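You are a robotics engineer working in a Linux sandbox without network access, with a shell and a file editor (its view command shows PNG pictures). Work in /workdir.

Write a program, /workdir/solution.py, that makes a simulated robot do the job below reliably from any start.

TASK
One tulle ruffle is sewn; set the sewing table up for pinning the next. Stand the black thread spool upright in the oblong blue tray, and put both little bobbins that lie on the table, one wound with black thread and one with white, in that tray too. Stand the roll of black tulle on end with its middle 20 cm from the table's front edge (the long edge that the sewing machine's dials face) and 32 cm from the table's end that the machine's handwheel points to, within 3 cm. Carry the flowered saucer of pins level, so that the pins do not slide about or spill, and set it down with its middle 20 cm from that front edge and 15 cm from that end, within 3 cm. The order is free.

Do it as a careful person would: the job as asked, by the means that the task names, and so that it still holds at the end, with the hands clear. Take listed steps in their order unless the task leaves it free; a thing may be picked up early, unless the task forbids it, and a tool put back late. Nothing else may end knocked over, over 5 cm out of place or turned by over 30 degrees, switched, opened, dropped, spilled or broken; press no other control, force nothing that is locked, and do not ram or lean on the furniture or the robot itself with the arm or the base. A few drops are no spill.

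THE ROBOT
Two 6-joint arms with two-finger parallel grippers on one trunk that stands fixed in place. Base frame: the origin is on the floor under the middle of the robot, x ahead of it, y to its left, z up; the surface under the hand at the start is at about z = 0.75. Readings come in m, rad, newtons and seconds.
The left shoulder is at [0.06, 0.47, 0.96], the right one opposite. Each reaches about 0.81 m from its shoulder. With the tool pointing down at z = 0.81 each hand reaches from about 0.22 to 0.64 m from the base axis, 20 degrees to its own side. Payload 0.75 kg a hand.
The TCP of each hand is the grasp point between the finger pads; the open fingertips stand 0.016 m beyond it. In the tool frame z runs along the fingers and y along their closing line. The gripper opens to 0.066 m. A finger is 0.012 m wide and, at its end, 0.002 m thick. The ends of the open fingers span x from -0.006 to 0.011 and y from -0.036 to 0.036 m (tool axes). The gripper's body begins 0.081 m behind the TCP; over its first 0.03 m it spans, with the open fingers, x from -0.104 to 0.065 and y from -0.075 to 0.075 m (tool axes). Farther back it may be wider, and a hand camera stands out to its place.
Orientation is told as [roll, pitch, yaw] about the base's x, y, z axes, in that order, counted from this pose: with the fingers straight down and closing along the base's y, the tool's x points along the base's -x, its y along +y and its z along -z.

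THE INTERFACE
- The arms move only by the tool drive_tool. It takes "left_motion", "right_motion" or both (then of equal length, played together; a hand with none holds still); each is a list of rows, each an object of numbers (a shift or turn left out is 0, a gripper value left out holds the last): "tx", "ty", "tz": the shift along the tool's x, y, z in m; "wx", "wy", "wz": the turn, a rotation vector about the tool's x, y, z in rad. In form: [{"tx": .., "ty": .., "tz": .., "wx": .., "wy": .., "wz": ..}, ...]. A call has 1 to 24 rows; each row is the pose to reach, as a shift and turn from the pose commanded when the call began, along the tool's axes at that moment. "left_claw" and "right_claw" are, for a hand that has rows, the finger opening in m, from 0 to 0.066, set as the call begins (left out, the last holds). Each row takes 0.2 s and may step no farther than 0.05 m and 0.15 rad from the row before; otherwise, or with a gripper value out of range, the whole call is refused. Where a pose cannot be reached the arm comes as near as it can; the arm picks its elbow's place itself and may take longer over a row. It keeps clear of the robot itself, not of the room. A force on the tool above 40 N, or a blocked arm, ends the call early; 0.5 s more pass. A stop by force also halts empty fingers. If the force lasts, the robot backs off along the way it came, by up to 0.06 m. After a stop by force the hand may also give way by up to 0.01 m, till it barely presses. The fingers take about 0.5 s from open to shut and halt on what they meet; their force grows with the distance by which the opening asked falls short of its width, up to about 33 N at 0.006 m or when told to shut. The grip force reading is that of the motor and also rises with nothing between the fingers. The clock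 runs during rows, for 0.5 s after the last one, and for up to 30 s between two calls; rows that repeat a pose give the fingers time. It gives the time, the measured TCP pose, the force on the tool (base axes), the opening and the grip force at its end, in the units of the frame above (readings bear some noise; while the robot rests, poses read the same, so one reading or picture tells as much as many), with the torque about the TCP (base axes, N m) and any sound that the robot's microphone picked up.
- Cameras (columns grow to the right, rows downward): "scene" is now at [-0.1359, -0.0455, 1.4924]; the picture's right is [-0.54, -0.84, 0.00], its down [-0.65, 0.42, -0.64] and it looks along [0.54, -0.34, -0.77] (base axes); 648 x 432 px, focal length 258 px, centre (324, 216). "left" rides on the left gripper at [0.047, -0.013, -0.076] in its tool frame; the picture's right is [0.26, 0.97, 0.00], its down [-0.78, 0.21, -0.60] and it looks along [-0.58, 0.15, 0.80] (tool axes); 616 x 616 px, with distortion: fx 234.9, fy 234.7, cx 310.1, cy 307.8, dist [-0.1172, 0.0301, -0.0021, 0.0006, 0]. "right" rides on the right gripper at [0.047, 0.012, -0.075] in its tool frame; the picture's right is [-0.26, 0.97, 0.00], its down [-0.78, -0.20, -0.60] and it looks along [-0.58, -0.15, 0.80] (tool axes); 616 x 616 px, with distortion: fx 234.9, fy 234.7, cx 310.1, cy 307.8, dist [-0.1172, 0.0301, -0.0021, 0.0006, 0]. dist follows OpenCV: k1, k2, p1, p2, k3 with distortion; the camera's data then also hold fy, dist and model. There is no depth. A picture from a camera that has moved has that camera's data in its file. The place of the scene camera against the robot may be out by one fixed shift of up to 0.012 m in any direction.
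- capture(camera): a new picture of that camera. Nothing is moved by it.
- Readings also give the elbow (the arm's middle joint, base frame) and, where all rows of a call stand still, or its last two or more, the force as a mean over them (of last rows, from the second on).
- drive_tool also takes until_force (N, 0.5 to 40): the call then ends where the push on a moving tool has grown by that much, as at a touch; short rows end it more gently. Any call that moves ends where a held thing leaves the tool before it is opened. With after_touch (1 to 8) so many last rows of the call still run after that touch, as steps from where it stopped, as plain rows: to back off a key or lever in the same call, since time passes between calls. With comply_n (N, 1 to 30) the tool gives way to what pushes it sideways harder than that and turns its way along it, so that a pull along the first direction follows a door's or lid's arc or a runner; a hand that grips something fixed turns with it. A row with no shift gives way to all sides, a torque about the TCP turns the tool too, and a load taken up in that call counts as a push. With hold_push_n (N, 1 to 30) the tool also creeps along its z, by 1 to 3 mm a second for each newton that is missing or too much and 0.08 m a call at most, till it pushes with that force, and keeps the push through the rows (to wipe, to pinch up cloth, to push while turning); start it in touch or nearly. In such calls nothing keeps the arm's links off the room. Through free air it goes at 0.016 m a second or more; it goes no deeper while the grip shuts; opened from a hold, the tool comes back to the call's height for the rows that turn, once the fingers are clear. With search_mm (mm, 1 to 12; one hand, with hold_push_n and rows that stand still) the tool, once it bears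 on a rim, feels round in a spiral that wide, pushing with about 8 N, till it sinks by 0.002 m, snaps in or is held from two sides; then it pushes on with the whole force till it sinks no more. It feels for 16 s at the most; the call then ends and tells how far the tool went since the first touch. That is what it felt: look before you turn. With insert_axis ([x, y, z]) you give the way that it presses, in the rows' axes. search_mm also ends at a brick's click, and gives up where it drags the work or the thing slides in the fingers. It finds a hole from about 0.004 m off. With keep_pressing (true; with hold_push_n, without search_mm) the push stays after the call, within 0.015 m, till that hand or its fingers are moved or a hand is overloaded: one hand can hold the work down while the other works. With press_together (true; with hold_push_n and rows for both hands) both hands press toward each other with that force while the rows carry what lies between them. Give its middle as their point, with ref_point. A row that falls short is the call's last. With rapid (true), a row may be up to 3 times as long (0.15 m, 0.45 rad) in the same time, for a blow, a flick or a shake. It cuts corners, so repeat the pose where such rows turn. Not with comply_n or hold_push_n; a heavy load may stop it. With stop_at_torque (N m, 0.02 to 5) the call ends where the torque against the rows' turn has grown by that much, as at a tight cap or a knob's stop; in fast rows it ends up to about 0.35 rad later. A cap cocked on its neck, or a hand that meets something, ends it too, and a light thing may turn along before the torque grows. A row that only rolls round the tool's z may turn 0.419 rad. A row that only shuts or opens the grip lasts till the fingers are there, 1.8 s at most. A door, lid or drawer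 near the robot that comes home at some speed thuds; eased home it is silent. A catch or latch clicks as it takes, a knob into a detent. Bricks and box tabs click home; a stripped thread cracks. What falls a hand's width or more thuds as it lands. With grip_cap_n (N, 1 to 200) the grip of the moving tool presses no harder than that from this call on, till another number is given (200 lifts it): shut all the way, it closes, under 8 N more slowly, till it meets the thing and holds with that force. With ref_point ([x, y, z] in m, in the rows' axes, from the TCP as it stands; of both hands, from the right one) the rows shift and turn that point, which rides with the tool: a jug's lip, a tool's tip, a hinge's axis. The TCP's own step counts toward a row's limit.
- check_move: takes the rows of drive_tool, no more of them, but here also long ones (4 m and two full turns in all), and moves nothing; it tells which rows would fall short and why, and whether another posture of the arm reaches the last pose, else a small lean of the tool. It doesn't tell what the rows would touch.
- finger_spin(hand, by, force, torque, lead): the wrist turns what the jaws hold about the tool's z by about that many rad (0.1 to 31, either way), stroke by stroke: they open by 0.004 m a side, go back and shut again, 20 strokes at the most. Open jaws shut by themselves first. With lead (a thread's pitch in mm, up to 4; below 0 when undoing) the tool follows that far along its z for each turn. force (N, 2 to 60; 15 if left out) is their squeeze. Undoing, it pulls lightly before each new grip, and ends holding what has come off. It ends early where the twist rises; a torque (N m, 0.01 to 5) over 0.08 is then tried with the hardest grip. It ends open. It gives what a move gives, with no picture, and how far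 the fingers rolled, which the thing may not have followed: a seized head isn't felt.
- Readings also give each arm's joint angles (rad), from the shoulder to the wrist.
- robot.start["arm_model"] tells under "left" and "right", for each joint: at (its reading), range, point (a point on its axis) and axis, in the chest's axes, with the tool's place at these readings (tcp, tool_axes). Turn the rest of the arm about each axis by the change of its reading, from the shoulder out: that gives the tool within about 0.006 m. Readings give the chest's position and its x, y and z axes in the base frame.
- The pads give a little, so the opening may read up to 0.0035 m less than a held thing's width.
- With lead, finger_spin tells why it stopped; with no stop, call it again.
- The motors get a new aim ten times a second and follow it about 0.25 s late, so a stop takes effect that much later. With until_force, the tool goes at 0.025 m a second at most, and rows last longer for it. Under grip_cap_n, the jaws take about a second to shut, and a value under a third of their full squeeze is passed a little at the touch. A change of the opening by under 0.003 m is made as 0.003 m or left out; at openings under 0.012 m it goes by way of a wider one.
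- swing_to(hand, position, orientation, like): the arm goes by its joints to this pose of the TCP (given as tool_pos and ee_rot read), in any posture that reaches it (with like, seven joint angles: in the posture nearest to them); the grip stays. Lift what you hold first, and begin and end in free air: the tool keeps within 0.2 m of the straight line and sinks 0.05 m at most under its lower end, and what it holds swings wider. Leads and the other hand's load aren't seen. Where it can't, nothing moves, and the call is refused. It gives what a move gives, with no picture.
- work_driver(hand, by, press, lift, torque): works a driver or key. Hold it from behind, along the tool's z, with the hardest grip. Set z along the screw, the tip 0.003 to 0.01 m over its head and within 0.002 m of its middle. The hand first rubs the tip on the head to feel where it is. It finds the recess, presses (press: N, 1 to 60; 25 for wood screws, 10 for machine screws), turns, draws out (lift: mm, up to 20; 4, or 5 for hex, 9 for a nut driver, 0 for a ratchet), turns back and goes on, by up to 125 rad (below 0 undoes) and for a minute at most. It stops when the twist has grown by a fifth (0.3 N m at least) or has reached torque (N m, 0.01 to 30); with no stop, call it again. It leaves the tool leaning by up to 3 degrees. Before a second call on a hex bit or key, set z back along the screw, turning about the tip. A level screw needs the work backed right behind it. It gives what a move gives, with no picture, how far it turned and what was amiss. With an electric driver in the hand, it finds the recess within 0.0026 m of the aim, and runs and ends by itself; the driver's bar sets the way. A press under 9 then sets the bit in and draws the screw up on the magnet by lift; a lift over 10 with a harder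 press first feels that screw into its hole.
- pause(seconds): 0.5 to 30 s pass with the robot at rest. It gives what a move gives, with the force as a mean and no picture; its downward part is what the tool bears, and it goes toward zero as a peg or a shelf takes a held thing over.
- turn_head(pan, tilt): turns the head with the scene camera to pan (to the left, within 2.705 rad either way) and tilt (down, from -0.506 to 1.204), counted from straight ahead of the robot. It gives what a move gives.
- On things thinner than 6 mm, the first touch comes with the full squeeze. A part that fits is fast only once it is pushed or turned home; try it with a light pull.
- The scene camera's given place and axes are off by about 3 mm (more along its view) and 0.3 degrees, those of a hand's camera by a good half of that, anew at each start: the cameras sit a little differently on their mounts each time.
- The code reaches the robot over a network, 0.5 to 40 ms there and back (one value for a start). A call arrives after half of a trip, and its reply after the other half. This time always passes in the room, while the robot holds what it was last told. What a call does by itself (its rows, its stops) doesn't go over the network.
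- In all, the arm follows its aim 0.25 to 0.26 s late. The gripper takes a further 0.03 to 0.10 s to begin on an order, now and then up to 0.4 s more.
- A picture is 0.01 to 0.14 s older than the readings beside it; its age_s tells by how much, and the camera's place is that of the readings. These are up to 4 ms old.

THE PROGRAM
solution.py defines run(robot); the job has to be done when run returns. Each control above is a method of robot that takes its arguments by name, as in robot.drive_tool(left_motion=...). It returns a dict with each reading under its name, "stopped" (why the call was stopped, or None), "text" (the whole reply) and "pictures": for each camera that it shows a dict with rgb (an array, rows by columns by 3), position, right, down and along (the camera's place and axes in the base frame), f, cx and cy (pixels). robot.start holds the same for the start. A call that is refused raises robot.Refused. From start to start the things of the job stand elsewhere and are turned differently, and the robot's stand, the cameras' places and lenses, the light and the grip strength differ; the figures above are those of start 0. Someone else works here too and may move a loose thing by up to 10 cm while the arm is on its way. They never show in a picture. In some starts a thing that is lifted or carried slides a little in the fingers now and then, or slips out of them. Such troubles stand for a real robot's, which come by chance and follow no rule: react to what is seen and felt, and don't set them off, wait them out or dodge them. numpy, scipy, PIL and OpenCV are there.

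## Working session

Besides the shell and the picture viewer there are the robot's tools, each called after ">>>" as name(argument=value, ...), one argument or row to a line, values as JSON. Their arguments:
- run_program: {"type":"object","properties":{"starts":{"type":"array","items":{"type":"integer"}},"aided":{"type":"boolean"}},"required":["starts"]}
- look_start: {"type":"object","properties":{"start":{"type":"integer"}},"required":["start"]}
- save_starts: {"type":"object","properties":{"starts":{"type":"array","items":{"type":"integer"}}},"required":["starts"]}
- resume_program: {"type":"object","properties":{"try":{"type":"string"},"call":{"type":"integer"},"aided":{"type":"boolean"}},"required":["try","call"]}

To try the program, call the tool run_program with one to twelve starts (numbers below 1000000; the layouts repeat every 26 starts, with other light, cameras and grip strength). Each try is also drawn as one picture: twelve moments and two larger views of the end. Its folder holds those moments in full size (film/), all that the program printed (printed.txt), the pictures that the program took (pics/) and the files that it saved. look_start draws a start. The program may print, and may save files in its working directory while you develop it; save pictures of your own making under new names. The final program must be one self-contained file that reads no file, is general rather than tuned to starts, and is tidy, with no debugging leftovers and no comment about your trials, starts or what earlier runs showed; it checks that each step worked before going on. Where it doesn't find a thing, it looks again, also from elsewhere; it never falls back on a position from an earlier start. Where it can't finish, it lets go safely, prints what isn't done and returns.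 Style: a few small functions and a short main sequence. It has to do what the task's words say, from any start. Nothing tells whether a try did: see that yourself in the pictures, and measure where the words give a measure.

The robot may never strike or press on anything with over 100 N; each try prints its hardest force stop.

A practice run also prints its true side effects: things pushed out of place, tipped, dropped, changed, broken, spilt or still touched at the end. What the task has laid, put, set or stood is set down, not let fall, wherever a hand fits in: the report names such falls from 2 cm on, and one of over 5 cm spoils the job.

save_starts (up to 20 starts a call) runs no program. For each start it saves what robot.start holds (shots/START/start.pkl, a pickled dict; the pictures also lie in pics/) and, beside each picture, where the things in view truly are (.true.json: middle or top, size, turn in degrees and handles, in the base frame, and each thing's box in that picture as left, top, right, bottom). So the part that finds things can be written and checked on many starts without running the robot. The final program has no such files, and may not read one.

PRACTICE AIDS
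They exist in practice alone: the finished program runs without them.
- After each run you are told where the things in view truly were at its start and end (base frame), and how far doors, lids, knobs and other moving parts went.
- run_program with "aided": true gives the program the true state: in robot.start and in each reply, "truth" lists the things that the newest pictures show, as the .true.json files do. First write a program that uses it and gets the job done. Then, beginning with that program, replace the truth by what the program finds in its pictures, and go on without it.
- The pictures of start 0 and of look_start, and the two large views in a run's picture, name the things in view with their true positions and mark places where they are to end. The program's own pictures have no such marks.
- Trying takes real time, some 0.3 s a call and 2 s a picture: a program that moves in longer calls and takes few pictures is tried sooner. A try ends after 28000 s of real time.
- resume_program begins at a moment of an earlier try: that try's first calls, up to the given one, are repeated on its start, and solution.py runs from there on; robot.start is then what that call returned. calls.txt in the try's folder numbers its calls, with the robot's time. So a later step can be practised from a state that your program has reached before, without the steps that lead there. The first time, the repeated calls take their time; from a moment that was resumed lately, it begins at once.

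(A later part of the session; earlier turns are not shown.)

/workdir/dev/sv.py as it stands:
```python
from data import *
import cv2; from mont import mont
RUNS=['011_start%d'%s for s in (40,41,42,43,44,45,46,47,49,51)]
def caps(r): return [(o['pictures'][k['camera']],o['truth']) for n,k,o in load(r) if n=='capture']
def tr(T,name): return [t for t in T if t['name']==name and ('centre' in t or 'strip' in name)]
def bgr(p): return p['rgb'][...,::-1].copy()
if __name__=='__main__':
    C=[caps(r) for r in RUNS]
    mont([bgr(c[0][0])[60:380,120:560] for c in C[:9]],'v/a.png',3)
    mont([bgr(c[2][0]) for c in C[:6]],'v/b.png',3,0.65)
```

```bash
cd /workdir; cat src/30_arm.py src/40_plan.py src/50_table.py
```

```text
# ---------------------------------------------------------------- arms

class Arm:
    """One arm. Its joints stick within a band round their aims, so the aims are set ahead by that band."""

    JOINTS = [0, 1, 3, 4, 5, 6]

    def __init__(self, robot, side):
        self.robot, self.side = robot, side
        self.sign = 1 if side == "left" else -1
        model, chest = robot.start["arm_model"][side], np.array(robot.start["chest position"])
        self.zero, self.limits, points, axes = (np.array(model[k])[self.JOINTS] for k in ("at", "range", "point", "axis"))
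        self.points, self.axes = points + chest, unit(axes)
        self.home = model["tcp"] + chest, Rotation.from_matrix(np.transpose(model["tool_axes"])).as_matrix()
        self.shoulder = self.points[1]
        self.read(robot.start)
        self.aim, self.edge, self.load = self.q, np.zeros(6), None

    def read(self, reply):
        self.pos = np.array(reply[self.side + "_tool_pos"])
        self.rot = Rotation.from_euler("xyz", reply[self.side + "_ee_rot"]).as_matrix() @ TOOL_DOWN
        self.width = reply[self.side + "_gripper_width"]
        angles = np.array(reply[self.side + "_joint angles"])[self.JOINTS]
        exact = self.inverse(self.pos, self.rot, angles, margin=-1)
        self.q = exact if exact is not None and np.abs(exact - angles).max() < 0.03 else angles

    def forward(self, q):
        """The tool's place, axes and Jacobian at joint angles q."""
        rot, shift, axes, points = np.eye(3), np.zeros(3), [], []
        for axis, point, angle in zip(self.axes, self.points, q - self.zero):
            axes.append(rot @ axis)
            points.append(rot @ point + shift)
            rot = rot @ turn(axis * angle)
            shift = points[-1] - rot @ point
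        pos, axes = rot @ self.home[0] + shift, np.array(axes)
        return pos, rot @ self.home[1], np.c_[np.cross(axes, pos - points), axes].T

    def inverse(self, pos, rot, q, margin):
        """Joint angles near q for a pose; None if there are none that far within the joints' limits."""
        for _ in range(30):
            now_pos, now_rot, jacobian = self.forward(q)
            miss = np.r_[pos - now_pos, turn_between(now_rot, rot)]
            if np.abs(miss).max() < 1e-5:
                free = np.minimum(q - self.limits[:, 0], self.limits[:, 1] - q)
                return q if free.min() > margin and free[2] > 3 * margin else None
            step = np.linalg.solve(jacobian.T @ jacobian + 1e-6 * np.eye(6), jacobian.T @ miss)
            q = q + step * min(1, 0.4 / np.abs(step).max())
        return None

    def bearing(self, place):
        return math.atan2(place[1] - self.shoulder[1], place[0] - self.shoulder[0])

    def attitude(self):
        """The heading and lean that the tool has now."""
        bearing = self.bearing(self.pos)
        heading = bearing + math.remainder(math.atan2(-self.rot[0, 1], self.rot[1, 1]) - bearing, math.tau)
        return heading, math.atan2(self.rot[:, 2] @ along(heading), -self.rot[2, 2])

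    def stretch(self, pos, rot):
        """How far the wrist would be from the shoulder, as a share of the arm's length."""
        upper, fore, hand = length(np.diff([*self.points[[1, 2, 4]], self.home[0]], axis=0))
        return length(pos - hand * rot[..., 2] - self.shoulder) / (upper + fore)

    def posture(self, pos, rot, margin=0.08):
        """Joint angles for a pose, with the elbow up and the wrist not flipped; None if it is out of reach."""
        q = np.array([0.0, 0.4, 1.2, 0.0, 1.4, 0.0])
        q[0] = self.bearing(self.forward(q)[0]) - self.bearing(pos)
        path = self.line(self.forward(q)[:2], (pos, rot), q, (0.25, 0.5, 0.75))
        return path and self.inverse(pos, rot, path[-1], margin)

    def band(self, q):
        """By how much an aim leads its joint: the middle and half width of the band (rad)."""
        pos, rot, _ = self.forward(q)
        lever = length((pos - 0.11 * rot[:, 2] - self.shoulder)[:2])
        return (np.array([0, -45 * (lever - 0.25), -2, 0, -1, 0]) / 1000,
                np.array([5, 11 + 54 * lever, 13, 4, 7, 4]) / 2000)

    def line(self, start, end, q, fractions):
        """Joint angles along the straight line between two poses; None if it leaves the arm's reach."""
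        twist, path = turn_between(start[1], end[1]), []
        for t in fractions:
            q = self.inverse(start[0] + (end[0] - start[0]) * t, turn(twist * t) @ start[1], q, margin=0.02)
            if q is None:
                return None
            path.append(q)
        return path

    def lead(self, path):
        """The aims that make the joints follow a path."""
        middle, half = self.band(self.q)
        extra = np.clip(self.aim - self.q - middle - self.edge * half, -0.02, 0.02)
        anchor, aims = self.q, []
        for q in path:
            moves = np.abs(q - anchor) > 0.001
            self.edge, anchor = np.where(moves, np.sign(q - anchor), self.edge), np.where(moves, q, anchor)
            middle, half = self.band(q)
            aims.append(q + middle + self.edge * half + extra)
        return aims

    def drive(self, aims, opening=None, **options):
        pos, rot, _ = self.forward(self.aim)
        rows = []
        for aim in aims:
            to_pos, to_rot, _ = self.forward(aim)
            row = np.r_[(to_pos - pos) @ rot, turn_between(rot, to_rot) @ rot]
            rows.append(dict(zip(("tx", "ty", "tz", "wx", "wy", "wz"), row.tolist())))
        options[self.side + "_motion"] = rows
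        if opening is not None:
            options[self.side + "_claw"] = float(opening)
        self.arrive(self.robot.drive_tool(**options), aims[-1])

    def arrive(self, reply, aim):
        self.read(reply)
        self.aim = aim
        if reply["stopped"] or "out of reach" in reply["text"] or np.abs(aim - self.q).max() > 0.1:
            self.aim, self.edge = self.q, np.zeros(6)
            raise Setback(f"the {self.side} arm did not get there ({reply['stopped'] or 'it fell short'})")

    def glide(self, pos, rot=None, step=0.022, **options):
        """Go straight to a pose, gently at both ends, by at most step (m) a row."""
        rot = self.rot if rot is None else rot
        twist = turn_between(self.rot, rot)
        count = math.ceil(1.5 * max(length(pos - self.pos), 0.25 * length(twist)) / step) + 2
        if count > 24:
            self.glide((self.pos + pos) / 2, turn(twist / 2) @ self.rot, step, **options)
            return self.glide(pos, rot, step, **options)
        t = np.arange(1, count + 1) / count
        path = self.line((self.pos, self.rot), (pos, rot), self.q, t * t * (3 - 2 * t))
        if path is None:
            raise Setback(f"the way is out of the {self.side} arm's reach")
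        return self.drive(self.lead(path), **options)

    def swing(self, pos, rot):
        """Go by the joints to a pose."""
        q = self.posture(pos, rot)
        if q is None:
            raise Setback(f"the pose is out of the {self.side} arm's reach")
        self.edge = np.zeros(6)
        angles = Rotation.from_matrix(rot @ TOOL_DOWN).as_euler("xyz")
        self.arrive(self.robot.swing_to(hand=self.side, position=pos.tolist(), orientation=angles.tolist(),
                                        like=np.insert(q, 2, 0.0).tolist()), q)

    def fingers(self, opening, rows=4, **options):
        self.drive([self.aim] * rows, opening, **options)


# ---------------------------------------------------------------- keeping clear

Block = namedtuple("Block", "centre half yaw radius top")  # an upright box with rounded corners
BASE_PLATE = Block((-0.1, 0.0), (0.28, 0.6), 0.0, 0.008, 0.84)  # with the margin that the robot keeps to itself


def block_of(kind, place):
    return Block(place[:2], (0.0, 0.0), 0.0, SIZES[kind][0], TABLE_Z + SIZES[kind][1])


def tray_walls(tray):
    axes, inner = turn(UP * tray.yaw)[:2, :2], TRAY_HALF - TRAY_WALL / 2
    return [Block(tray.foot[:2] + axes @ (inner * side), inner * np.abs(side[::-1]), tray.yaw, TRAY_WALL / 2, TABLE_Z + TRAY_HEIGHT)
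            for side in np.array([(1, 0), (-1, 0), (0, 1), (0, -1)])]


def gaps(points, blocks, most=0.06):
    """How far each point is from the nearest block, up to `most`; below 0 within one."""
    least = np.full(points.shape[:-1], most)
    x, y, z = np.moveaxis(points, -1, 0)
    for block in blocks:
        cos, sin, _ = along(block.yaw)
        span = np.abs([[cos, sin], [sin, cos]]) @ block.half + block.radius + most
        near = (z < block.top + most) & (np.abs(x - block.centre[0]) < span[0]) & (np.abs(y - block.centre[1]) < span[1])
        dx, dy, above = x[near] - block.centre[0], y[near] - block.centre[1], z[near] - block.top
        u, v = np.abs(dx * cos + dy * sin) - block.half[0], np.abs(dy * cos - dx * sin) - block.half[1]
        beside = signed_distance(u, v) - block.radius
        least[near] = np.minimum(least[near], signed_distance(beside, above))
    return least


def signed_distance(u, v):
    """Distance from the quadrant in which both are below 0."""
    return np.hypot(np.maximum(u, 0), np.maximum(v, 0)) + np.minimum(np.maximum(u, v), 0)


def hand_points(opening):
    """Points on the fingers, their rail, the motor, the camera and the wrist, in the tool's axes."""
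    sections = ((0.016, 0.002, 0.0055), (0.008, 0.006, 0.007), (0.0, 0.009, 0.0085), (-0.01, 0.012, 0.011), (-0.02, 0.015, 0.014),
                (-0.03, 0.018, 0.017), (-0.04, 0.021, 0.02), (-0.055, 0.024, 0.024), (-0.07, 0.027, 0.028))
    points = [(PAD_X + x * half, side * (opening / 2 + y * thick), z) for z, thick, half in sections
              for x in (-1, 0, 1) for y in (0, 1) for side in (-1, 1)]
    for xs, y, zs in (((-0.03, 0.03), 0.075, (-0.081, -0.12)), ((-0.104, -0.04), 0.025, (-0.085, -0.15)),
                      ((0.045, 0.065), 0.025, (-0.076, -0.1)), ((-0.04, 0.04), 0.03, (-0.16, -0.22))):
        points += [(a, b, z) for a in np.linspace(*xs, 3) for b in np.linspace(-y, y, round(y * 80) + 1) for z in zs]
    return np.array(points)


Load = namedtuple("Load", "kind top up")  # a held thing: the middle of its top and its axis, in the tool's axes


def load_points(load):
    radius, height = SIZES[load.kind]
    disc = load.top + np.r_[around(16), around(5) / 2] @ level_axes(load.up) * radius
    return np.r_[disc, disc - load.up * height]


def clearance(pos, rot, shape, blocks):
    """The least gap of a shape that rides on the tool, less what the unsure tilt of the hand may take of it."""
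    return (gaps(pos[..., None, :] + shape @ np.swapaxes(rot, -1, -2), blocks, 0.025) - 0.05 * length(shape)).min(-1)


Stance = namedtuple("Stance", "cost pos heading lean")


def best_stance(arm, tops, costs, load, lean, shape, blocks, heading_cost):
    """The pose with the most room that brings the load's top to one of these places; None if there is none.
    A hand that already holds the load puts up with a little less than was planned."""
    least_gap, most_stretch = (-0.005, MAX_STRETCH + 0.015) if arm.load else (-0.002, MAX_STRETCH)
    options = []
    for heading in arm.bearing(tops.mean(0)) + np.radians(np.arange(-108, 109, 12)):
        rot = tool_axes(heading, lean)
        pos = tops - rot @ load.top
        stretch = arm.stretch(pos + 0.06 * UP, rot)
        if stretch.min() > most_stretch:
            continue
        gap = clearance(pos, rot, shape, blocks)
        cost = (costs + 8 * np.maximum(1 - gap / 0.012, 0) ** 2 + (lean / 0.3) ** 2 + heading_cost(heading)
                + 30 * np.maximum(stretch - 0.85, 0) + 0.1 * (heading - arm.bearing(tops[0])) ** 2)
        options += [Stance(cost[i], pos[i], heading, lean) for i in np.flatnonzero((gap > least_gap) & (stretch < most_stretch))]
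    for stance in sorted(options, key=lambda option: option.cost)[:12]:
        if all(arm.posture(stance.pos + UP * rise, tool_axes(stance.heading, lean)) is not None for rise in (0, 0.08)):
            return stance
    return None


def travel(arm, pos, heading, lean, shape, blocks, lowest, step=0.035):
    """Take the tool to a pose by the lowest way that is clear, but not below the height `lowest`."""
    turns = np.linspace(arm.attitude(), (heading, lean), 17)
    rots = np.array([tool_axes(*attitude) for attitude in turns])
    aside = np.cross(UP, pos - arm.pos) / max(length((pos - arm.pos)[:2]), 0.1)
    ways = []
    for rise in (0, 0.02, 0.045, 0.08, 0.13, 0.19):
        for detour in (0, 0.05, -0.05, 0.1, -0.1):
            way = np.linspace(*(at(p, max(p[2], lowest + rise)) for p in (arm.pos, pos)), 17)
            way += np.outer(1 - np.abs(np.linspace(-1, 1, 17)), aside * detour)
            gap, stretch = clearance(way, rots, shape, blocks).min(), arm.stretch(way, rots).max()
            if stretch < 0.99:
                ways.append((20 * max(0.015 - gap, 0) + 3 * max(stretch - MAX_STRETCH, 0) + rise + 0.3 * abs(detour), way, detour))
    if not ways:
        raise Setback(f"no way there for the {arm.side} arm")
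    _, way, detour = min(ways, key=lambda option: option[0])
    if way[0, 2] > arm.pos[2] + 0.004:
        arm.glide(way[0], step=step)
    if detour or abs(turns[-1, 0] - turns[0, 0]) > 2:
        arm.glide(way[8], rots[8], step)
    arm.glide(way[-1], rots[-1], step)
    if way[-1, 2] > pos[2] + 0.001:
        arm.glide(pos, rots[-1], step / 2)


# ---------------------------------------------------------------- the table and what is on it

SMALL_AREA = np.array([0.17, -0.5]), np.array([0.62, 0.48])
LARGE_AREA = np.array([0.15, -0.68]), np.array([0.98, 0.12])
EDGE_INSET, SLANT_NOISE = 0.004, 0.015  # an edge shows this far out in a picture (m), and up to this much aslant (rad)
CARRY_HEIGHT = 0.018
Sight = namedtuple("Sight", "view tray loose inside")


class Table:
    """The robot at the table, and where it last saw each thing. Things in the tray are kept in the tray's axes."""

    def __init__(self, robot):
        self.robot = robot
        self.arms = {side: Arm(robot, side) for side in ("right", "left")}
        self.corner = self.tray = self.roll = self.saucer = self.head = None
        self.loose, self.contents = [], []
        self.shunned = []

    def place(self, from_front, from_end):
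        foot, yaw = self.corner
        return foot + turn(UP * yaw) @ (from_front, from_end, 0)

    def from_tray(self, local):
        return self.tray.foot + local @ turn(UP * self.tray.yaw).T

    def to_tray(self, point):
        return (point - self.tray.foot) @ turn(UP * self.tray.yaw)

    def blocks(self, but=None):
        """What is in the way, apart from the thing whose top is at `but`."""
        things = [(thing.kind, thing.top) for thing in self.loose] + [("roll", self.roll), ("saucer", self.saucer)]
        blocks = [BASE_PLATE] + [block_of(kind, top) for kind, top in things if top is not None and top is not but]
        if self.tray:
            blocks += tray_walls(self.tray) + [block_of(thing.kind, self.from_tray(thing.top)) for thing in self.contents]
        return blocks

    def move(self, arm, pos, heading, lean):
        """Travel with one arm, the other being parked."""
        self.park(self.arms["left" if arm.side == "right" else "right"])
        self.travel(arm, pos, heading, lean)

    def travel(self, arm, pos, heading, lean):
        """A load is carried slowly and low, an empty hand above the small things."""
        shape, load = hand_points(arm.width), arm.load
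        if load:
            lowest = TABLE_Z + CARRY_HEIGHT + SIZES[load.kind][1] - load.top @ load.up
            travel(arm, pos, heading, lean, np.r_[shape, load_points(load)], self.blocks(), lowest, 0.018)
        else:
            travel(arm, pos, heading, lean, shape, self.blocks(), TABLE_Z + 0.11)

    def park(self, arm, swing=False):
        pos = np.array([0.25, 0.56 * arm.sign, 1.02])
        heading = arm.bearing(pos)
        if swing:
            arm.swing(pos, tool_axes(heading, 0))
        elif length(arm.pos - pos) > 0.04:
            self.travel(arm, pos, heading, 0)

    def scene(self, pan, tilt):
        if self.head != (pan, tilt):
            self.robot.turn_head(pan=pan, tilt=tilt)
            self.head = pan, tilt
        return capture(self.robot, "scene")

    def look(self, arm):
        """Bring the tray and the small things up to date from a hand's picture. Returns the picture and what it shows."""
        view = capture(self.robot, arm.side)
        reach = 0.06 + view.pos[2] - TABLE_Z
        low, high = np.maximum(arm.pos[:2] - reach, SMALL_AREA[0]), np.minimum(arm.pos[:2] + reach, SMALL_AREA[1])
        tray = find_tray(view, low, high, self.tray) if not self.tray or length((arm.pos - self.tray.foot)[:2]) < 0.11 else None
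        self.tray = tray or self.tray
        loose, inside = [], []
        for thing in find_small(view, low, high):
            if arm.load and length(unit(thing.top - view.pos) - unit(arm.pos + arm.rot @ arm.load.top - view.pos)) < 0.12:
                continue
            if not self.tray or (np.abs(self.to_tray(thing.top)[:2]) > TRAY_HALF).any():
                loose.append(thing)
            elif tray:
                inside.append(thing._replace(top=self.to_tray(thing.top)))
        self.loose, self.contents = merged(self.loose, loose, 0.05), merged(self.contents, inside, 0.02)
        return Sight(view, tray, self.loose[:len(loose)], self.contents[:len(inside)])


def merged(old, new, within):
    """The newly seen things, then those of the old that they don't stand for."""
    fresh, matches = list(new), {}
    pairs = sorted((length((a.top - b.top)[:2]) + 0.025 * ({a.wanted, b.wanted} == {True, False}), i, j)
                   for i, a in enumerate(new) for j, b in enumerate(old) if a.kind == b.kind)
    for distance, i, j in pairs:
        if distance < within and j not in matches and i not in matches.values():
            matches[j] = i
            if new[i].wanted is None:
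                fresh[i] = new[i]._replace(wanted=old[j].wanted)
    return fresh + [thing for j, thing in enumerate(old) if j not in matches]


def park_arms(table, swing=False):
    for arm in table.arms.values():
        table.park(arm, swing)
    return True


def survey(table, need):
    """Look over the table with the head's camera, from other angles too while need() gives None. Returns need()."""
    park_arms(table)
    for pan, tilt in ((-0.35, 0.85), (-0.1, 0.95), (-0.6, 0.75)):
        view = table.scene(pan, tilt)
        table.tray = table.tray or find_tray(view, *SMALL_AREA)
        saucer = find_saucer(view, *LARGE_AREA)
        table.saucer = saucer and view.onto(saucer.centre, TABLE_Z + SIZES["saucer"][1])
        table.roll = spot_roll(view, *LARGE_AREA)
        if need() is not None:
            break
    return need()


def find_corner(table):
    """Where the table's front edge meets its end, as the head's camera sees them, and how the table is turned."""
    survey(table, lambda: table.roll)
    front = end = None
    for pan, tilt in ((-0.35, 0.85), (-0.6, 0.75), (-0.15, 0.7)):
        end = end or find_table_edge(table.scene(pan, tilt), (0.35, -0.85), (0.9, -0.2), TABLE_Z, 1)
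    for y, pan, tilt in ((0.22, 0.9, 0.75), (0.1, 1.1, 0.65), (0.35, 0.7, 0.85)):
        if not front:
            table.move(table.arms["left"], np.array([0.31, y, 0.95]), 0, 0.25)
            front = find_table_edge(table.scene(pan, tilt), (0.0, 0.72), (0.4, 1.1), TABLE_Z - TOP_THICKNESS, 0)
    if not (front and end):
        raise Setback("the table's edges were not found")
    yaw = end[1] if abs(end[1]) > SLANT_NOISE else 0.0
    back, leftward = along(yaw), along(yaw + np.pi / 2)
    table.corner = at(back * (front[0] @ back + EDGE_INSET) + leftward * (end[0] @ leftward + EDGE_INSET), TABLE_Z), yaw
    return True
```

```bash
cd /workdir; cat src/60_handle.py src/70_tray.py src/80_large.py src/90_main.py
```

```text
# ---------------------------------------------------------------- picking up and setting down

# How a thing is taken from above: the fingers' opening, the point of the tool that goes to the thing's axis, how far
# under the thing's top that is, the grip's force, and the opening to let go.
Grasp = namedtuple("Grasp", "opening point depth force release")
GRASPS = {"bobbin": Grasp(0.038, (PAD_X, 0, 0.011), 0.004, 7, 0.029),
          "spool": Grasp(0.046, (PAD_X, 0, 0.004), 0.019, 12, 0.04),
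          "roll": Grasp(0.045, (PAD_X, 0.0285, 0), 0.010, 20, 0.045)}
HELD_WIDTHS = {"bobbin": (0.016, 0.024), "spool": (0.021, 0.031), "roll": (0.018, 0.034), "saucer": (0.001, 0.008)}
LEANS = np.radians([0, 8, -8, 16, -16, 24, -24])


def planned_load(kind, lean):
    up = UP @ tool_axes(0, lean)
    return Load(kind, GRASPS[kind].point + up * (GRASPS[kind].depth - 0.004 * abs(math.sin(lean))), up)


def pick_stance(table, arm, kind, top, lean):
    """Where to stand for a pick. Headings that were tried in vain are shunned."""
    def heading_cost(heading):
        return 0.5 * min(heading + 0.2, 0) ** 2 + 2 * sum(abs(heading - other) < 0.6 for other in table.shunned)

    return best_stance(arm, at(top, TABLE_Z + SIZES[kind][1])[None], 0, planned_load(kind, lean), lean,
                       hand_points(GRASPS[kind].opening), table.blocks(but=top), heading_cost)


def put_stance(table, arm, load, feet, costs, lean, heading, but=None):
    """Where to stand to set a load down on one of these places, turning it as little as may be."""
    shape = np.r_[hand_points(GRASPS[load.kind].release), load_points(load)]
    return best_stance(arm, feet + UP * SIZES[load.kind][1], costs, load, lean, shape, table.blocks(but),
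                       lambda other: 0.2 * (other - heading) ** 2) if len(feet) else None


Transfer = namedtuple("Transfer", "cost arm pick end")


def plan_transfer(table, kind, top, places):
    """The arm and stance for a pick after which that arm can also set the thing down, and where its top ends; or None."""
    plans = []
    for lean in LEANS:
        for arm in table.arms.values():
            bar = min((plan.cost for plan in plans), default=np.inf) - (lean / 0.3) ** 2
            pick, load = pick_stance(table, arm, kind, top, lean), planned_load(kind, lean)
            put = pick and pick.cost < bar and put_stance(table, arm, load, *places, lean, pick.heading, but=top)
            if put:
                plans.append(Transfer(pick.cost + put.cost, arm, pick, put.pos + tool_axes(put.heading, lean) @ load.top))
    return min(plans, key=lambda plan: plan.cost, default=None)


def holds(arm):
    low, high = HELD_WIDTHS[arm.load.kind]
    return low < arm.width < high


def check_grip(arm):
    if not holds(arm):
        raise Setback(f"the {arm.load.kind} is not in the fingers")


def pick_up(table, arm, kind, top, stance, locate):
    """Come down on a thing step by step, looking anew at each step, and take it. locate(top) tells where its top is now."""
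    grasp, load, rot = GRASPS[kind], planned_load(kind, stance.lean), tool_axes(stance.heading, stance.lean)
    clear = 0.028 - grasp.point[2] + grasp.depth
    table.shunned.append(stance.heading)
    table.move(arm, stance.pos + UP * (clear + 0.045), stance.heading, stance.lean)
    arm.fingers(grasp.opening, 2)
    for rise, slack in ((clear + 0.045, 0.015), (clear, 0.004), (0, 0.003)):
        for attempt in range(3):
            if rise < clear + 0.01 or attempt:
                arm.glide(top - rot @ load.top + UP * rise, rot, 0.012)
            seen = locate(top)
            if seen is None and rise == 0 and kind == "roll":
                break
            if seen is None or length((seen - top)[:2]) > (0.035 if rise > clear else 0.012):
                raise Setback(f"the {kind} is not where it was")
            top = seen
            miss = top - rot @ load.top + UP * rise - arm.pos
            if length(miss[:2] if rise else miss) < slack:
                break
    arm.fingers(0.0, 6, grip_cap_n=grasp.force)
    measured = (top - arm.pos) @ arm.rot
    arm.load = load._replace(top=np.array([measured[0], load.top[1], measured[2]]))
    check_grip(arm)
    table.shunned.clear()
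    return top


def lower(arm, pos, rot):
    """Go down to a pose and on in small steps, till the load is borne; then take the last push off."""
    arm.glide(pos + UP * 0.004, rot, 0.006)
    for _ in range(5):
        aim, height = arm.aim, arm.pos[2]
        arm.glide(at(pos, height - 0.0035), rot, 0.004)
        if arm.pos[2] > height - 0.0012:
            arm.drive([aim])
            break


def let_go(arm):
    """Open a little and rise clear of what was held. Returns where its top is."""
    top, opening, arm.load = arm.pos + arm.rot @ arm.load.top, GRASPS[arm.load.kind].release, None
    arm.fingers(opening, 4)
    arm.glide(arm.pos + UP * 0.06, step=0.01)
    return top


def free_places(table, kind, centre, spread, but=None):
    """Places on the table round a centre, with a cost for their distance from it."""
    feet = plane(centre[:2] - spread, centre[:2] + spread + 0.001, TABLE_Z, spread / 3).reshape(-1, 3)
    tray = [Block(table.tray.foot[:2], TRAY_HALF, table.tray.yaw, 0.0, TABLE_Z + TRAY_HEIGHT)] if table.tray else []
    room = np.minimum(gaps(feet, table.blocks(but) + tray), (feet - table.place(0, 0))[:, :2].min(1) - 0.02)
    feet = feet[room > SIZES[kind][0] + 0.01]
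    return feet, 10 * length((feet - centre)[:, :2]) / max(spread / 0.09, 0.3)


def set_on_table(table, arm, places):
    """Stand the load on one of these places. Returns where its top is."""
    heading, lean = arm.attitude()
    stance = put_stance(table, arm, arm.load, *places, lean, heading)
    if not stance:
        raise Setback(f"there is no room for the {arm.load.kind}")
    table.move(arm, stance.pos + UP * CARRY_HEIGHT, stance.heading, lean)
    check_grip(arm)
    lower(arm, stance.pos, tool_axes(stance.heading, lean))
    return let_go(arm)


# ---------------------------------------------------------------- bobbins and spool

RELAY = np.array([0.3, 0.0, TABLE_Z])  # both hands reach the table round here
# Places from which a hand looks for small things: side, x, y, heading (degrees).
LOOKOUTS = (("left", 0.31, 0.22, 0), ("right", 0.31, -0.18, 5), ("right", 0.32, -0.06, 10), ("right", 0.33, -0.3, 0),
            ("right", 0.45, -0.2, 20), ("right", 0.3, -0.1, 80), ("left", 0.33, 0.08, -5), ("left", 0.34, 0.33, 0),
            ("left", 0.42, 0.12, -20), ("left", 0.28, 0.3, -70))
TRAY_LOOKS = ((0, 0.02), (0.6, 0.045), (-0.6, 0.03), (0, 0.055))  # the hand's swivel, and how far beyond the tray it is


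def look_from(table, arm, pos, heading, lean):
    table.move(arm, pos, heading, lean)
    if not arm.load and arm.width < 0.06:
        arm.fingers(0.066, 2)
    return table.look(arm)


def visit(table, side, x, y, heading):
    look_from(table, table.arms[side], np.array([x, y, 0.95]), math.radians(heading), 0.25)


def look_into_tray(table, arm, swivel, beyond):
    """Look at the tray from a little beyond it, where the fingers don't hide it; at a far one, with the hand leant."""
    heading = max(arm.bearing(table.tray.foot), -0.3) + swivel
    for lean in np.radians([0, 8, 16, 24, 32]):
        pos = at(table.tray.foot, TABLE_Z + 0.13) + (beyond - 0.12 * lean) * along(heading)
        if arm.stretch(pos, tool_axes(heading, lean)) < MAX_STRETCH:
            return look_from(table, arm, pos, heading, lean)
    return Sight(None, None, [], [])


def tray_places(table, kind):
    """Places on the tray's floor, with a cost. Bobbins keep away from the place that is meant for the spool."""
    local = plane((-0.012, -0.03), (0.0121, 0.0301), TABLE_Z, 0.003).reshape(-1, 3) * [1, 1, 0] + UP * TRAY_FLOOR
    off = length(local[:, :2] - (-0.006, 0))
    return table.from_tray(local), 10 * np.maximum(1 - off / 0.035, 0) if kind == "bobbin" else 5 * off


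def measure_load(arm, view):
    """See where a bobbin or spool sits in the fingers."""
    top = arm.pos + arm.rot @ arm.load.top
    for seen in find_flanges(view, top - 0.02, top + 0.02, top[2], SIZES[arm.load.kind][0])[:1]:
        arm.load = arm.load._replace(top=(seen - arm.pos) @ arm.rot)


def put_in_tray(table, arm):
    """Carry the load over the tray, look at both, and set it down on the floor."""
    (heading, lean), kind, seen_from_above = arm.attitude(), arm.load.kind, None
    for attempt, look in enumerate(TRAY_LOOKS):
        stance = put_stance(table, arm, arm.load, *tray_places(table, kind), lean, heading)
        if not stance:
            raise Setback(f"the {arm.side} hand finds no room in the tray")
        heading, rot = stance.heading, tool_axes(stance.heading, lean)
        spot = table.to_tray(stance.pos + rot @ arm.load.top)
        sight = look_from(table, arm, stance.pos + UP * 0.024, heading, lean)
        check_grip(arm)
        measure_load(arm, sight.view)
        pos = table.from_tray(spot) - rot @ arm.load.top
        if (sight.tray or seen_from_above) and length(pos - stance.pos) < 0.018:
            arm.glide(pos + UP * 0.02, rot, 0.01)
            lower(arm, pos, rot)
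            measure_load(arm, capture(table.robot, arm.side))
            if table.to_tray(arm.pos + arm.rot @ arm.load.top)[2] < spot[2] + 0.007 + 0.0015 * attempt:
                table.contents.append(Thing(kind, table.to_tray(let_go(arm)), True))
                return
            arm.glide(arm.pos + UP * 0.02, rot, 0.006)
            sight = sight._replace(tray=None)
        seen_from_above = not sight.tray and look_into_tray(table, arm, *look).tray
    raise Setback(f"the {kind} did not get down to the tray's floor")


def search(table, kind):
    """A bobbin or the black spool outside the tray; None if no lookout shows one."""
    for lookout in (*LOOKOUTS, None):
        found = next((thing for thing in table.loose if thing.kind == kind and thing.wanted), None)
        if found or not lookout:
            return found
        visit(table, *lookout)


def find_again(table, arm, kind, top):
    """Where the top of a bobbin or of the black spool is now, near where it was; None if it isn't seen there."""
    sight = table.look(arm)
    table.loose = [thing for thing in table.loose if thing.top is not top]
    near = [thing for thing in sight.loose if thing.kind == kind and length(thing.top - top) < 0.04]
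    if near:
        return min((thing.top for thing in near if thing.wanted), key=lambda other: length(other - top), default=None)
    return next(iter(find_flanges(sight.view, top - 0.02, top + 0.02, top[2], SIZES[kind][0], 0.45)), None)


def plan_relay(table, kind, top, bar):
    """A transfer to the middle of the table, if that and the next one to the tray cost clearly less than bar."""
    relay = bar > 6 and plan_transfer(table, kind, top, free_places(table, kind, RELAY, 0.12, but=top))
    onward = relay and plan_transfer(table, kind, relay.end, tray_places(table, kind))
    return relay if onward and relay.cost + onward.cost + 3.5 < bar else None


def fetch(table, thing):
    """Take a bobbin or the spool to the tray, or first to where the other hand reaches it."""
    kind, top, _ = thing
    direct = plan_transfer(table, kind, top, tray_places(table, kind))
    relay = plan_relay(table, kind, top, direct.cost if direct else np.inf)
    if not (direct or relay):
        table.loose = [other for other in table.loose if other is not thing]
        raise Setback(f"no hand gets at the {kind}")
    _, arm, stance, end = relay or direct
    top = pick_up(table, arm, kind, top, stance, lambda near: find_again(table, arm, kind, near))
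    table.loose = [other for other in table.loose if other.top is not top]
    arm.glide(arm.pos + UP * CARRY_HEIGHT, step=0.008)
    if relay:
        table.loose.append(thing._replace(top=set_on_table(table, arm, free_places(table, kind, end, 0.009))))
    else:
        put_in_tray(table, arm)


def missing_from_tray(table):
    """The kinds of thing that the tray still lacks, as seen from several sides if need be."""
    arms = sorted(table.arms.values(), key=lambda arm: length(arm.shoulder - table.tray.foot) + 0.1 * length(arm.pos - table.tray.foot))
    expected, seen, found = len(table.contents), [], False
    for arm, look in itertools.product(arms, TRAY_LOOKS):
        sight = look_into_tray(table, arm, *look)
        seen, found = merged(seen, sight.inside, 0.02), found or sight.tray
        if found and len(seen) >= (3 if any(thing.kind == "spool" for thing in seen) else expected):
            break
    table.contents = seen
    if not found:
        table.tray = None
        raise Setback("the tray is not where it was")
    count = {kind: sum(thing.kind == kind and thing.wanted is not False for thing in seen) for kind in ("bobbin", "spool")}
    return ["bobbin"] * (2 - count["bobbin"]) + ["spool"] * (1 - count["spool"])


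def fill_tray(table):
    """True if the tray holds all three things; else fetch one of them."""
    if not table.tray and not survey(table, lambda: table.tray):
        for lookout in LOOKOUTS:
            if not table.tray:
                visit(table, *lookout)
        if not table.tray:
            raise Setback("the tray was not found")
    if not table.loose and not table.contents:
        for lookout in LOOKOUTS[:2]:
            visit(table, *lookout)
    missing = missing_from_tray(table)
    if missing:
        thing = next(filter(None, (search(table, kind) for kind in dict.fromkeys(missing))), None)
        if not thing:
            raise Setback(f"no {' or '.join(dict.fromkeys(missing))} was found for the tray")
        fetch(table, thing)
    else:
        table.loose = [thing for thing in table.loose if not thing.wanted]
    return not missing


# ---------------------------------------------------------------- roll and saucer

NEAR_ENOUGH = 0.015  # what the head's camera may show of the 3 cm allowed


def hand_goal(goal, seen_by_head, seen_by_hand):
    """A goal as the hand has to aim for it: the head and the hand see the same thing a little apart."""
    return goal + at(seen_by_hand - seen_by_head, 0)


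def place_roll(table):
    """True if the roll stands at its place; else take it there, with one finger in its core."""
    seen, goal = survey(table, lambda: table.roll), table.place(0.2, 0.32)
    if seen is None:
        raise Setback("the roll was not found")
    if length((seen - goal)[:2]) < NEAR_ENOUGH:
        return True
    plan = plan_transfer(table, "roll", seen, free_places(table, "roll", goal, 0.009, but=seen))
    if not plan:
        raise Setback("no hand gets the roll to its place")
    _, arm, stance, _ = plan

    def locate(top):
        circle = find_roll(capture(table.robot, arm.side), top - 0.13, top + 0.13)
        table.roll = circle.centre if circle else table.roll
        return circle and circle.centre

    top = pick_up(table, arm, "roll", seen, stance, locate)
    table.roll = None
    arm.glide(arm.pos + UP * CARRY_HEIGHT, step=0.006)
    table.roll = set_on_table(table, arm, free_places(table, "roll", hand_goal(goal, seen, top), 0.009))
    return False


# The fingers take the saucer's sloping wall, one above the other. It hangs level when they point down by RIM_SLOPE;
# on the table they point down by RIM_DIP more, so that their rail stays clear of it.
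RIM_SLOPE, RIM_DIP, RIM_OPENING = math.radians(32), math.radians(4.5), 0.022
# On the way to the rim: how far short of it and above it the hand stops to look, and how nearly it has to be there.
RIM_STOPS = ((0.08, 0.04, 0.02), (0.045, 0, 0.004), (0, 0, 0.003))


def rim_pose(saucer, heading, dip=RIM_DIP, back=0.0, rise=0.0):
    """The pose with the saucer's wall between the fingers, or `back` m short of it."""
    level = turn(np.cross(UP, saucer.normal))
    rot = level @ tool_axes(heading, np.pi / 2 - RIM_SLOPE - dip, np.pi / 2)
    return saucer.centre - level @ (0.067 * along(heading) + 0.004 * UP) - rot @ (PAD_X, 0, back) + UP * rise, rot


def saucer_headings(table, arm, start, goal, firsts):
    """Headings for taking and leaving the saucer, between which the wrist stays bent and the hand clear."""
    start, goal = (Circle(at(place, TABLE_Z + SIZES["saucer"][1]), UP, 1) for place in (start, goal))
    blocks, shape, options = table.blocks(but=table.saucer), hand_points(RIM_OPENING), []
    for first in firsts:
        q = arm.posture(*rim_pose(start, first), margin=0.02)
        for last in np.radians([75, 60, 90]) if q is not None else ():
            path = arm.line(rim_pose(start, first, 0), rim_pose(goal, last, 0), q, np.linspace(0, 1, 9))
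            if path:
                poses = [arm.forward(angles)[:2] for angles in path] + [rim_pose(start, first, back=0.06), rim_pose(goal, last, back=0.06)]
                gap = min(clearance(*pose, shape, blocks) for pose in poses)
                bend = np.abs(np.array(path)[:, 4])
                options.append((100 * max(0.014 - gap, 0) + 3 * max(0.6 - bend.min(), 0) + 3 * max(bend.max() - 1.7, 0)
                                + 10 * max(arm.stretch(*poses[0]) - 0.88, 0) + 0.01 * len(options)
                                + 2 * sum(abs(first - other) < 0.1 for other in table.shunned), first, last))
    way = np.linspace(start.centre, goal.centre, 30)
    if not options or gaps(way, blocks, 0.1).min() < SIZES["saucer"][0] + 0.005:
        raise Setback("there is no way for the saucer")
    return min(options)[1:]


def reach_saucer(table, arm, heading):
    """Come up to the saucer, looking anew at each stop, till its wall is between the fingers. Returns its rim."""
    saucer = Circle(table.saucer, UP, 1)
    for back, rise, slack in RIM_STOPS:
        for _ in range(3):
            arm.glide(*rim_pose(saucer, heading, back=back, rise=rise), 0.02 if rise else 0.008)
            view, centre = capture(table.robot, arm.side), saucer.centre
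            saucer = find_saucer(view, centre - 0.15, centre + 0.15) if rise else follow_saucer(view, centre, saucer.normal)
            if not saucer or saucer.share < 0.55 or saucer.normal[2] < 0.98 or length(saucer.centre - centre) > (0.05 if rise else 0.016):
                raise Setback("the saucer is not where it was")
            if length(rim_pose(saucer, heading, back=back, rise=rise)[0] - arm.pos) < slack:
                break
    return saucer


def watch_saucer(table, arm):
    """See anew how the saucer sits in the fingers."""
    check_grip(arm)
    seen = follow_saucer(capture(table.robot, arm.side), arm.pos + arm.rot @ arm.load.top, arm.rot @ arm.load.up)
    if seen.share > 0.5:
        arm.load = Load("saucer", (seen.centre - arm.pos) @ arm.rot, seen.normal @ arm.rot)


def carry_saucer(table, arm, saucer, goal, headings):
    """Pinch the saucer, lift it a little and carry it over the goal in short legs, levelling it for each."""
    pos, rot = rim_pose(saucer, headings[0], 0)
    way = at(goal, TABLE_Z + SIZES["saucer"][1]) - saucer.centre
    arm.load = Load("saucer", (saucer.centre - pos) @ rot, saucer.normal @ rot)
    arm.fingers(0.0, 4, grip_cap_n=10)
    arm.fingers(0.0, 2, grip_cap_n=200)
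    for share in (0, *np.linspace(0, 1, 2 + int(length(way) / 0.13))):
        rot = tool_axes(np.interp(share, (0, 1), headings), np.pi / 2 - RIM_SLOPE, np.pi / 2)
        rot = turn(np.cross(rot @ arm.load.up, saucer.normal)) @ rot
        arm.glide(saucer.centre + way * share + UP * 0.018 - rot @ arm.load.top, rot, 0.011 if share else 0.004)
        watch_saucer(table, arm)
        if arm.load.top[2] > 0.068 and share < 1:
            raise Setback("the saucer is sliding out of the fingers")


def land_saucer(table, arm):
    """Lower the saucer, its far side first, till the table tips it back in the fingers or pries them open."""
    hang, width, dipped = arm.load.up, arm.width, arm.rot @ turn([RIM_DIP, 0, 0])
    pos = at(arm.pos, TABLE_Z + SIZES["saucer"][1] - (arm.rot @ arm.load.top)[2])
    for rise in np.arange(0.016, -0.012, -0.0025):
        arm.glide(pos + UP * rise, dipped, 0.004)
        if arm.width < width + 0.0005:
            watch_saucer(table, arm)
        if arm.width >= width + 0.0005 or np.cross(hang, arm.load.up)[0] < -RIM_DIP / 2:
            return


def leave_saucer(table, arm):
    """Land the saucer if it is held, open the fingers bit by bit, draw them off its rim and park."""
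    try:
        if arm.load and holds(arm):
            land_saucer(table, arm)
    finally:
        for opening in (0.0065, 0.0105, 0.015, RIM_OPENING) if arm.load else ():
            arm.fingers(opening, 2)
        arm.load = None
        if arm.pos[2] < TABLE_Z + 0.045:
            arm.glide(arm.pos - 0.045 * arm.rot[:, 2], step=0.008)
        arm.glide(at(arm.pos, 0.97), step=0.03)
        table.park(arm, swing=True)


def place_saucer(table):
    """True if the saucer is at its place; else take it there."""
    seen, goal, arm = survey(table, lambda: table.saucer), table.place(0.2, 0.15), table.arms["right"]
    if seen is None:
        raise Setback("the saucer was not found")
    if length((seen - goal)[:2]) < NEAR_ENOUGH:
        return True
    first, _ = saucer_headings(table, arm, seen, goal, np.radians([45, 52, 38, 60, 30, 75, 90]))
    table.shunned.append(first)
    pos, rot = rim_pose(Circle(seen, UP, 1), first, back=RIM_STOPS[0][0])
    arm.fingers(RIM_OPENING, 2)
    arm.swing(at(pos, 0.97), rot)
    saucer = reach_saucer(table, arm, first)
    table.shunned.clear()
    goal = hand_goal(goal, seen, saucer.centre)
    carry_saucer(table, arm, saucer, goal, saucer_headings(table, arm, saucer.centre, goal, [first]))
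    leave_saucer(table, arm)
    return False


# ---------------------------------------------------------------- the job

def recover(table):
    """Set down whatever is held and take the hands up."""
    for arm in table.arms.values():
        if arm.rot[2, 2] > -0.7:  # a hand is turned this far up only at the saucer
            leave_saucer(table, arm)
        elif arm.load and holds(arm):
            kind = arm.load.kind
            top = set_on_table(table, arm, free_places(table, kind, arm.pos, 0.09))
            if kind == "roll":
                table.roll = top
            else:
                table.loose.append(Thing(kind, top, True))
        elif arm.load:
            let_go(arm)
        elif arm.pos[2] < TABLE_Z + 0.1:
            arm.glide(at(arm.pos, TABLE_Z + 0.11), step=0.012)


def persist(table, step):
    """Repeat a step till it finds its work done, recovering from setbacks. Returns how many goes that took, or None."""
    setbacks = 0
    for goes in range(1, 16):
        try:
            recover(table)
            if step(table):
                return goes
        except (Setback, table.robot.Refused, ValueError, cv2.error) as setback:
            print("Setback:", setback)
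            setbacks += 1
            if setbacks > 6:
                break
    return None


def run(robot):
    table = Table(robot)
    persist(table, lambda table: park_arms(table, swing=True))
    steps = {"bobbins and spool into the tray": fill_tray, "roll to its place": place_roll, "saucer to its place": place_saucer}
    goes = dict.fromkeys(steps)
    if persist(table, find_corner):
        for _ in range(3):
            goes = {name: persist(table, step) for name, step in steps.items()}
            if set(goes.values()) <= {1, None}:
                break
    if not persist(table, park_arms):
        print("Not done: taking the hands clear")
    for name in steps:
        if not goes[name]:
            print("Not done:", name)
```

```bash
cd /workdir; ls runs/020_start77 | head; cat dev/pv.py; cat dev/rd.py; grep -n "" runs/020_start77/calls.txt | sed -n 100,116p | cut -c1-200; ls runs/020_start77/pics | sed -n 1,200p | tr '\n' ' ' | cut -c1-1500
```

```text
calls.txt
film
film.png
log.pkl
pics
printed.txt
solution.py
trace.txt
# usage: pv.py run idx... : montage of the captures at those log indices
import sys; sys.path[:0]=['/workdir','/workdir/dev']
from geo import *; from mont import mont
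import os
L=load(sys.argv[1]); ims=[]
crop=os.environ.get('CROP'); sc=float(os.environ.get('SC',0.6)); cols=int(os.environ.get('COLS',3))
for i in map(int,sys.argv[2:]):
    n,k,o=L[i]; p=o['pictures'][k['camera']]; im=p['rgb'][...,::-1].copy()
    if crop: a,b,c,d=map(int,crop.split(',')); im=im[b:d,a:c].copy()
    cv2.putText(im,str(i),(5,25),0,0.8,(0,0,255),2); ims.append(im)
if os.path.exists('v/a.png'): os.remove('v/a.png')
mont(ims,'v/a.png',cols,sc)
# usage: rd.py run a b : readings of calls a..b
import sys; sys.path[:0]=['/workdir','/workdir/dev']
from geo import *
np.set_printoptions(precision=4,suppress=True,linewidth=220)
L=load(sys.argv[1])
for i in range(int(sys.argv[2]),int(sys.argv[3])+1):
    n,k,o=L[i]
    if n=='capture':
        print(i,'cap',k['camera'],[(t['name'][6:10],np.round(np.array(t['centre'])*1e3).astype(int).tolist()) for t in o.get('truth',[]) if 'centre' in t and t['name'] in('wound bobbin','thread spool','tulle roll','flowered saucer')]); continue
    s='left' if ('left_motion' in k or k.get('hand')=='left') else 'right'
    rows=k.get(s+'_motion',[])
    print(i,n,s[0],len(rows),{a:b for a,b in k.items() if 'motion' not in a and a not in('like','orientation')},'t%.1f'%o['clock'],'pos',np.array(o[s+'_tool_pos']),'F',o[s+'_wrist_force'],'w',o[s+'_gripper_width'],'g',o[s+'_finger_force'],o['stopped'] or '')
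100:100 217.7 s drive_tool
101:101 217.7 s capture
102:102 221.7 s drive_tool
103:103 221.7 s capture
104:104 230.6 s drive_tool
105:105 232.1 s drive_tool
106:106 233.2 s drive_tool
107:107 233.2 s capture
108:108 235.7 s drive_tool
109:109 235.7 s capture
110:110 238.8 s drive_tool
111:111 243.6 s drive_tool
112:112 247.0 s drive_tool
113:113 250.3 s drive_tool
114:114 250.3 s capture
115:115 252.3 s drive_tool
116:116 252.3 s capture
000_left.json 000_left.png 000_right.json 000_right.png 000_scene.json 000_scene.png 005_scene.json 005_scene.png 006_scene.json 006_scene.png 010_scene.json 010_scene.png 012_left.json 012_left.png 016_right.json 016_right.png 022_left.json 022_left.png 024_left.json 024_left.png 028_right.json 028_right.png 031_right.json 031_right.png 033_right.json 033_right.png 036_right.json 036_right.png 038_right.json 038_right.png 046_left.json 046_left.png 048_left.json 048_left.png 051_left.json 051_left.png 053_left.json 053_left.png 061_left.json 061_left.png 068_left.json 068_left.png 075_left.json 075_left.png 078_left.json 078_left.png 082_right.json 082_right.png 084_right.json 084_right.png 086_right.json 086_right.png 089_right.json 089_right.png 091_right.json 091_right.png 095_left.json 095_left.png 098_left.json 098_left.png 100_left.json 100_left.png 106_right.json 106_right.png 113_left.json 113_left.png 115_left.json 115_left.png 120_right.json 120_right.png 122_right.json 122_right.png 124_right.json 124_right.png 126_right.json 126_right.png 129_right.json 129_right.png 133_right.json 133_right.png 136_right.json 136_right.png 142_left.json 142_left.png 144_left.json 144_left.png 146_left.json 146_left.png 151_right.json 151_right.png 153_right.json 153_right.png 155_right.json 155_right.png 157_right.json 157_right.png 160_right.json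 160_right.png 163_left.json 163_left.png 166_left.json 166_left.png 168_left.json 168_left.png 170_left.json 170_left.png 172_left.js
```

```bash
cd /workdir; cat dev/hooks.py; cat dev/wrap.py; cat dev/lib.py
```

```text
def _mm(a): return np.round(np.array(a)*1e3).astype(int)
def _wrap(name,fmt):
    f=globals()[name]
    def g(*a,**k):
        n=len(LOG); r=f(*a,**k)
        try:
            s=fmt(r,*a,**k)
            if s: _out('#%d-%d %s %s'%(n,len(LOG)-1,name,s))
        except Exception as e: _out('hook',name,repr(e))
        return r
    globals()[name]=g
_N={'bobbin':'wound bobbin','spool':'thread spool','roll':'tulle roll','saucer':'flowered saucer','tray':'bobbin tray'}
def _near(kind,p):
    T=[t for t in truth(_N[kind]) if 'foot_top_z' in t]
    return min(T,key=lambda t:length(np.array(t['centre'][:2])-p[:2])) if T else None
def _d(kind,p):
    t=_near(kind,p)
    if t is None: return ''
    c=np.array([*t['centre'][:2],t['centre'][2]+(SIZES[kind][1]/2 if kind!='tray' else -0.008)])
    return 'e%s%s'%(_mm(p-c),'T%d'%t['tilt'] if t['tilt'] else '')
_look=Table.look
def _look2(table,arm):
    s=_look(table,arm)
    _out('#%d look %s tcp%s tray %s | %s | in %s'%(len(LOG)-1,arm.side[0],_mm(arm.pos),s.tray and '%s%s'%(_mm(s.tray.foot),_d('tray',s.tray.foot)),' '.join('%s%s%s%s'%(t.kind[0],{True:'K',False:'Y',None:''}[t.wanted] if t.kind=='spool' else '',_mm(t.top),_d(t.kind,t.top)) for t in s.loose),' '.join('%s%s'%(t.kind[0],_mm(t.top)) for t in s.inside)))
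    return s
Table.look=_look2
_wrap('plan_transfer',lambda r,table,kind,*a:r and '%s %s h%.0f l%.0f c%.1f tot%.1f end%s'%(kind,r.arm.side,np.degrees(r.pick.heading),np.degrees(r.pick.lean),r.pick.cost,r.cost,_mm(r.end)))
_wrap('put_stance',lambda r,table,arm,*a,**k:arm.load and r and 'h%.0f c%.1f pos%s'%(np.degrees(r.heading),r.cost,_mm(r.pos)))
_wrap('pick_up',lambda r,table,arm,*a:'w%.4f top%s tcp%s'%(arm.width,_mm(arm.load.top),_mm(arm.pos)))
_wrap('measure_load',lambda r,arm,*a:'w%.4f top%s %s'%(arm.width,_mm(arm.load.top),_d(arm.load.kind,arm.pos+arm.rot@arm.load.top)))
_wrap('lower',lambda r,arm,pos,rot:'off%s'%_mm(arm.pos-pos))
_wrap('find_corner',lambda r,table:'%s %.1f'%(_mm(table.corner[0]),np.degrees(table.corner[1]))+''.join(' e%s'%_mm(table.corner[0]-t['top']+[0.14,0.818,0]) for t in truth('sewing table front strip')[:1]))
_wrap('survey',lambda r,table,need:' '.join('%s %s'%(k,None if p is None else '%s%s'%(_mm(p),_d(k,p))) for k,p in (('roll',table.roll),('saucer',table.saucer),('tray',table.tray and table.tray.foot))))
_wrap('find_roll',lambda r,*a:'None' if r is None else '%s%s %.2f'%(_mm(r.centre),_d('roll',r.centre),r.share))
for _n in ('follow_saucer','find_saucer'): _wrap(_n,lambda r,view,*a:view.rgb.shape[0]>500 and ('None' if r is None else '%s%s n%s %.2f'%(_mm(r.centre),_d('saucer',r.centre),np.degrees(r.normal[:2]).round(1),r.share)))
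_wrap('watch_saucer',lambda r,table,arm:'w%.4f c%s roll %.1f pitch %.1f z%d true%s'%(arm.width,_mm(arm.load.top),np.degrees(arm.load.up[0]),np.degrees(math.asin(-arm.load.up[2])),arm.pos[2]*1e3,[(t['centre'][2],t['tilt']) for t in truth('flowered saucer')]))
_wrap('saucer_headings',lambda r,*a:str(np.degrees(r)))


# ================= DEV ONLY
import pickle, time, traceback
LOG=[]; _F=[]; _print=print
def _out(*a): _F.append(' '.join(map(str,a)))
def print(*a): _out('#%d'%(len(LOG)-1),*a); _print(_F[-1][:150])
np.set_printoptions(precision=4,suppress=True,linewidth=200)
class Rec:
    def __init__(s,robot):
        s.r=robot; s.start=robot.start; s.Refused=robot.Refused; LOG.append(('start',{},robot.start))
        if 'arm_model' not in s.start: s.start['arm_model']=pickle.load(open('/workdir/shots/0/start.pkl','rb'))['arm_model']
    def __getattr__(s,n):
        f=getattr(s.r,n)
        def g(**k):
            o=f(**k); LOG.append((n,k,o)); return o
        return g
def truth(name=None):
    for n,k,o in LOG[::-1]:
        if o.get('truth'): return [t for t in o['truth'] if (name is None or t['name']==name) and ('centre' in t or 'strip' in t['name'])]
    return []
_run=run
def run(robot):
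    try: _run(Rec(robot))
    except Exception: _out(traceback.format_exc()); _print(traceback.format_exc()[-600:])
    finally:
        for n,k,o in LOG:
            for p in o.get('pictures',{}).values(): p['png']=cv2.imencode('.png',p['rgb'])[1]; p['rgb']=None
        open('trace.txt','w').write('\n'.join(_F)+'\n')
        pickle.dump(LOG,open('log.pkl','wb'))
import sys,glob; sys.path[:0]=['/workdir','/workdir/dev']
for _f in sorted(glob.glob('/workdir/src/*.py')): exec(compile(open(_f).read(),_f,'exec'))
from sv import *
np.set_printoptions(precision=3,suppress=True,linewidth=190)
def show(a): return np.clip(np.nan_to_num(a),0,255).astype(np.uint8)[...,::-1].copy()
```

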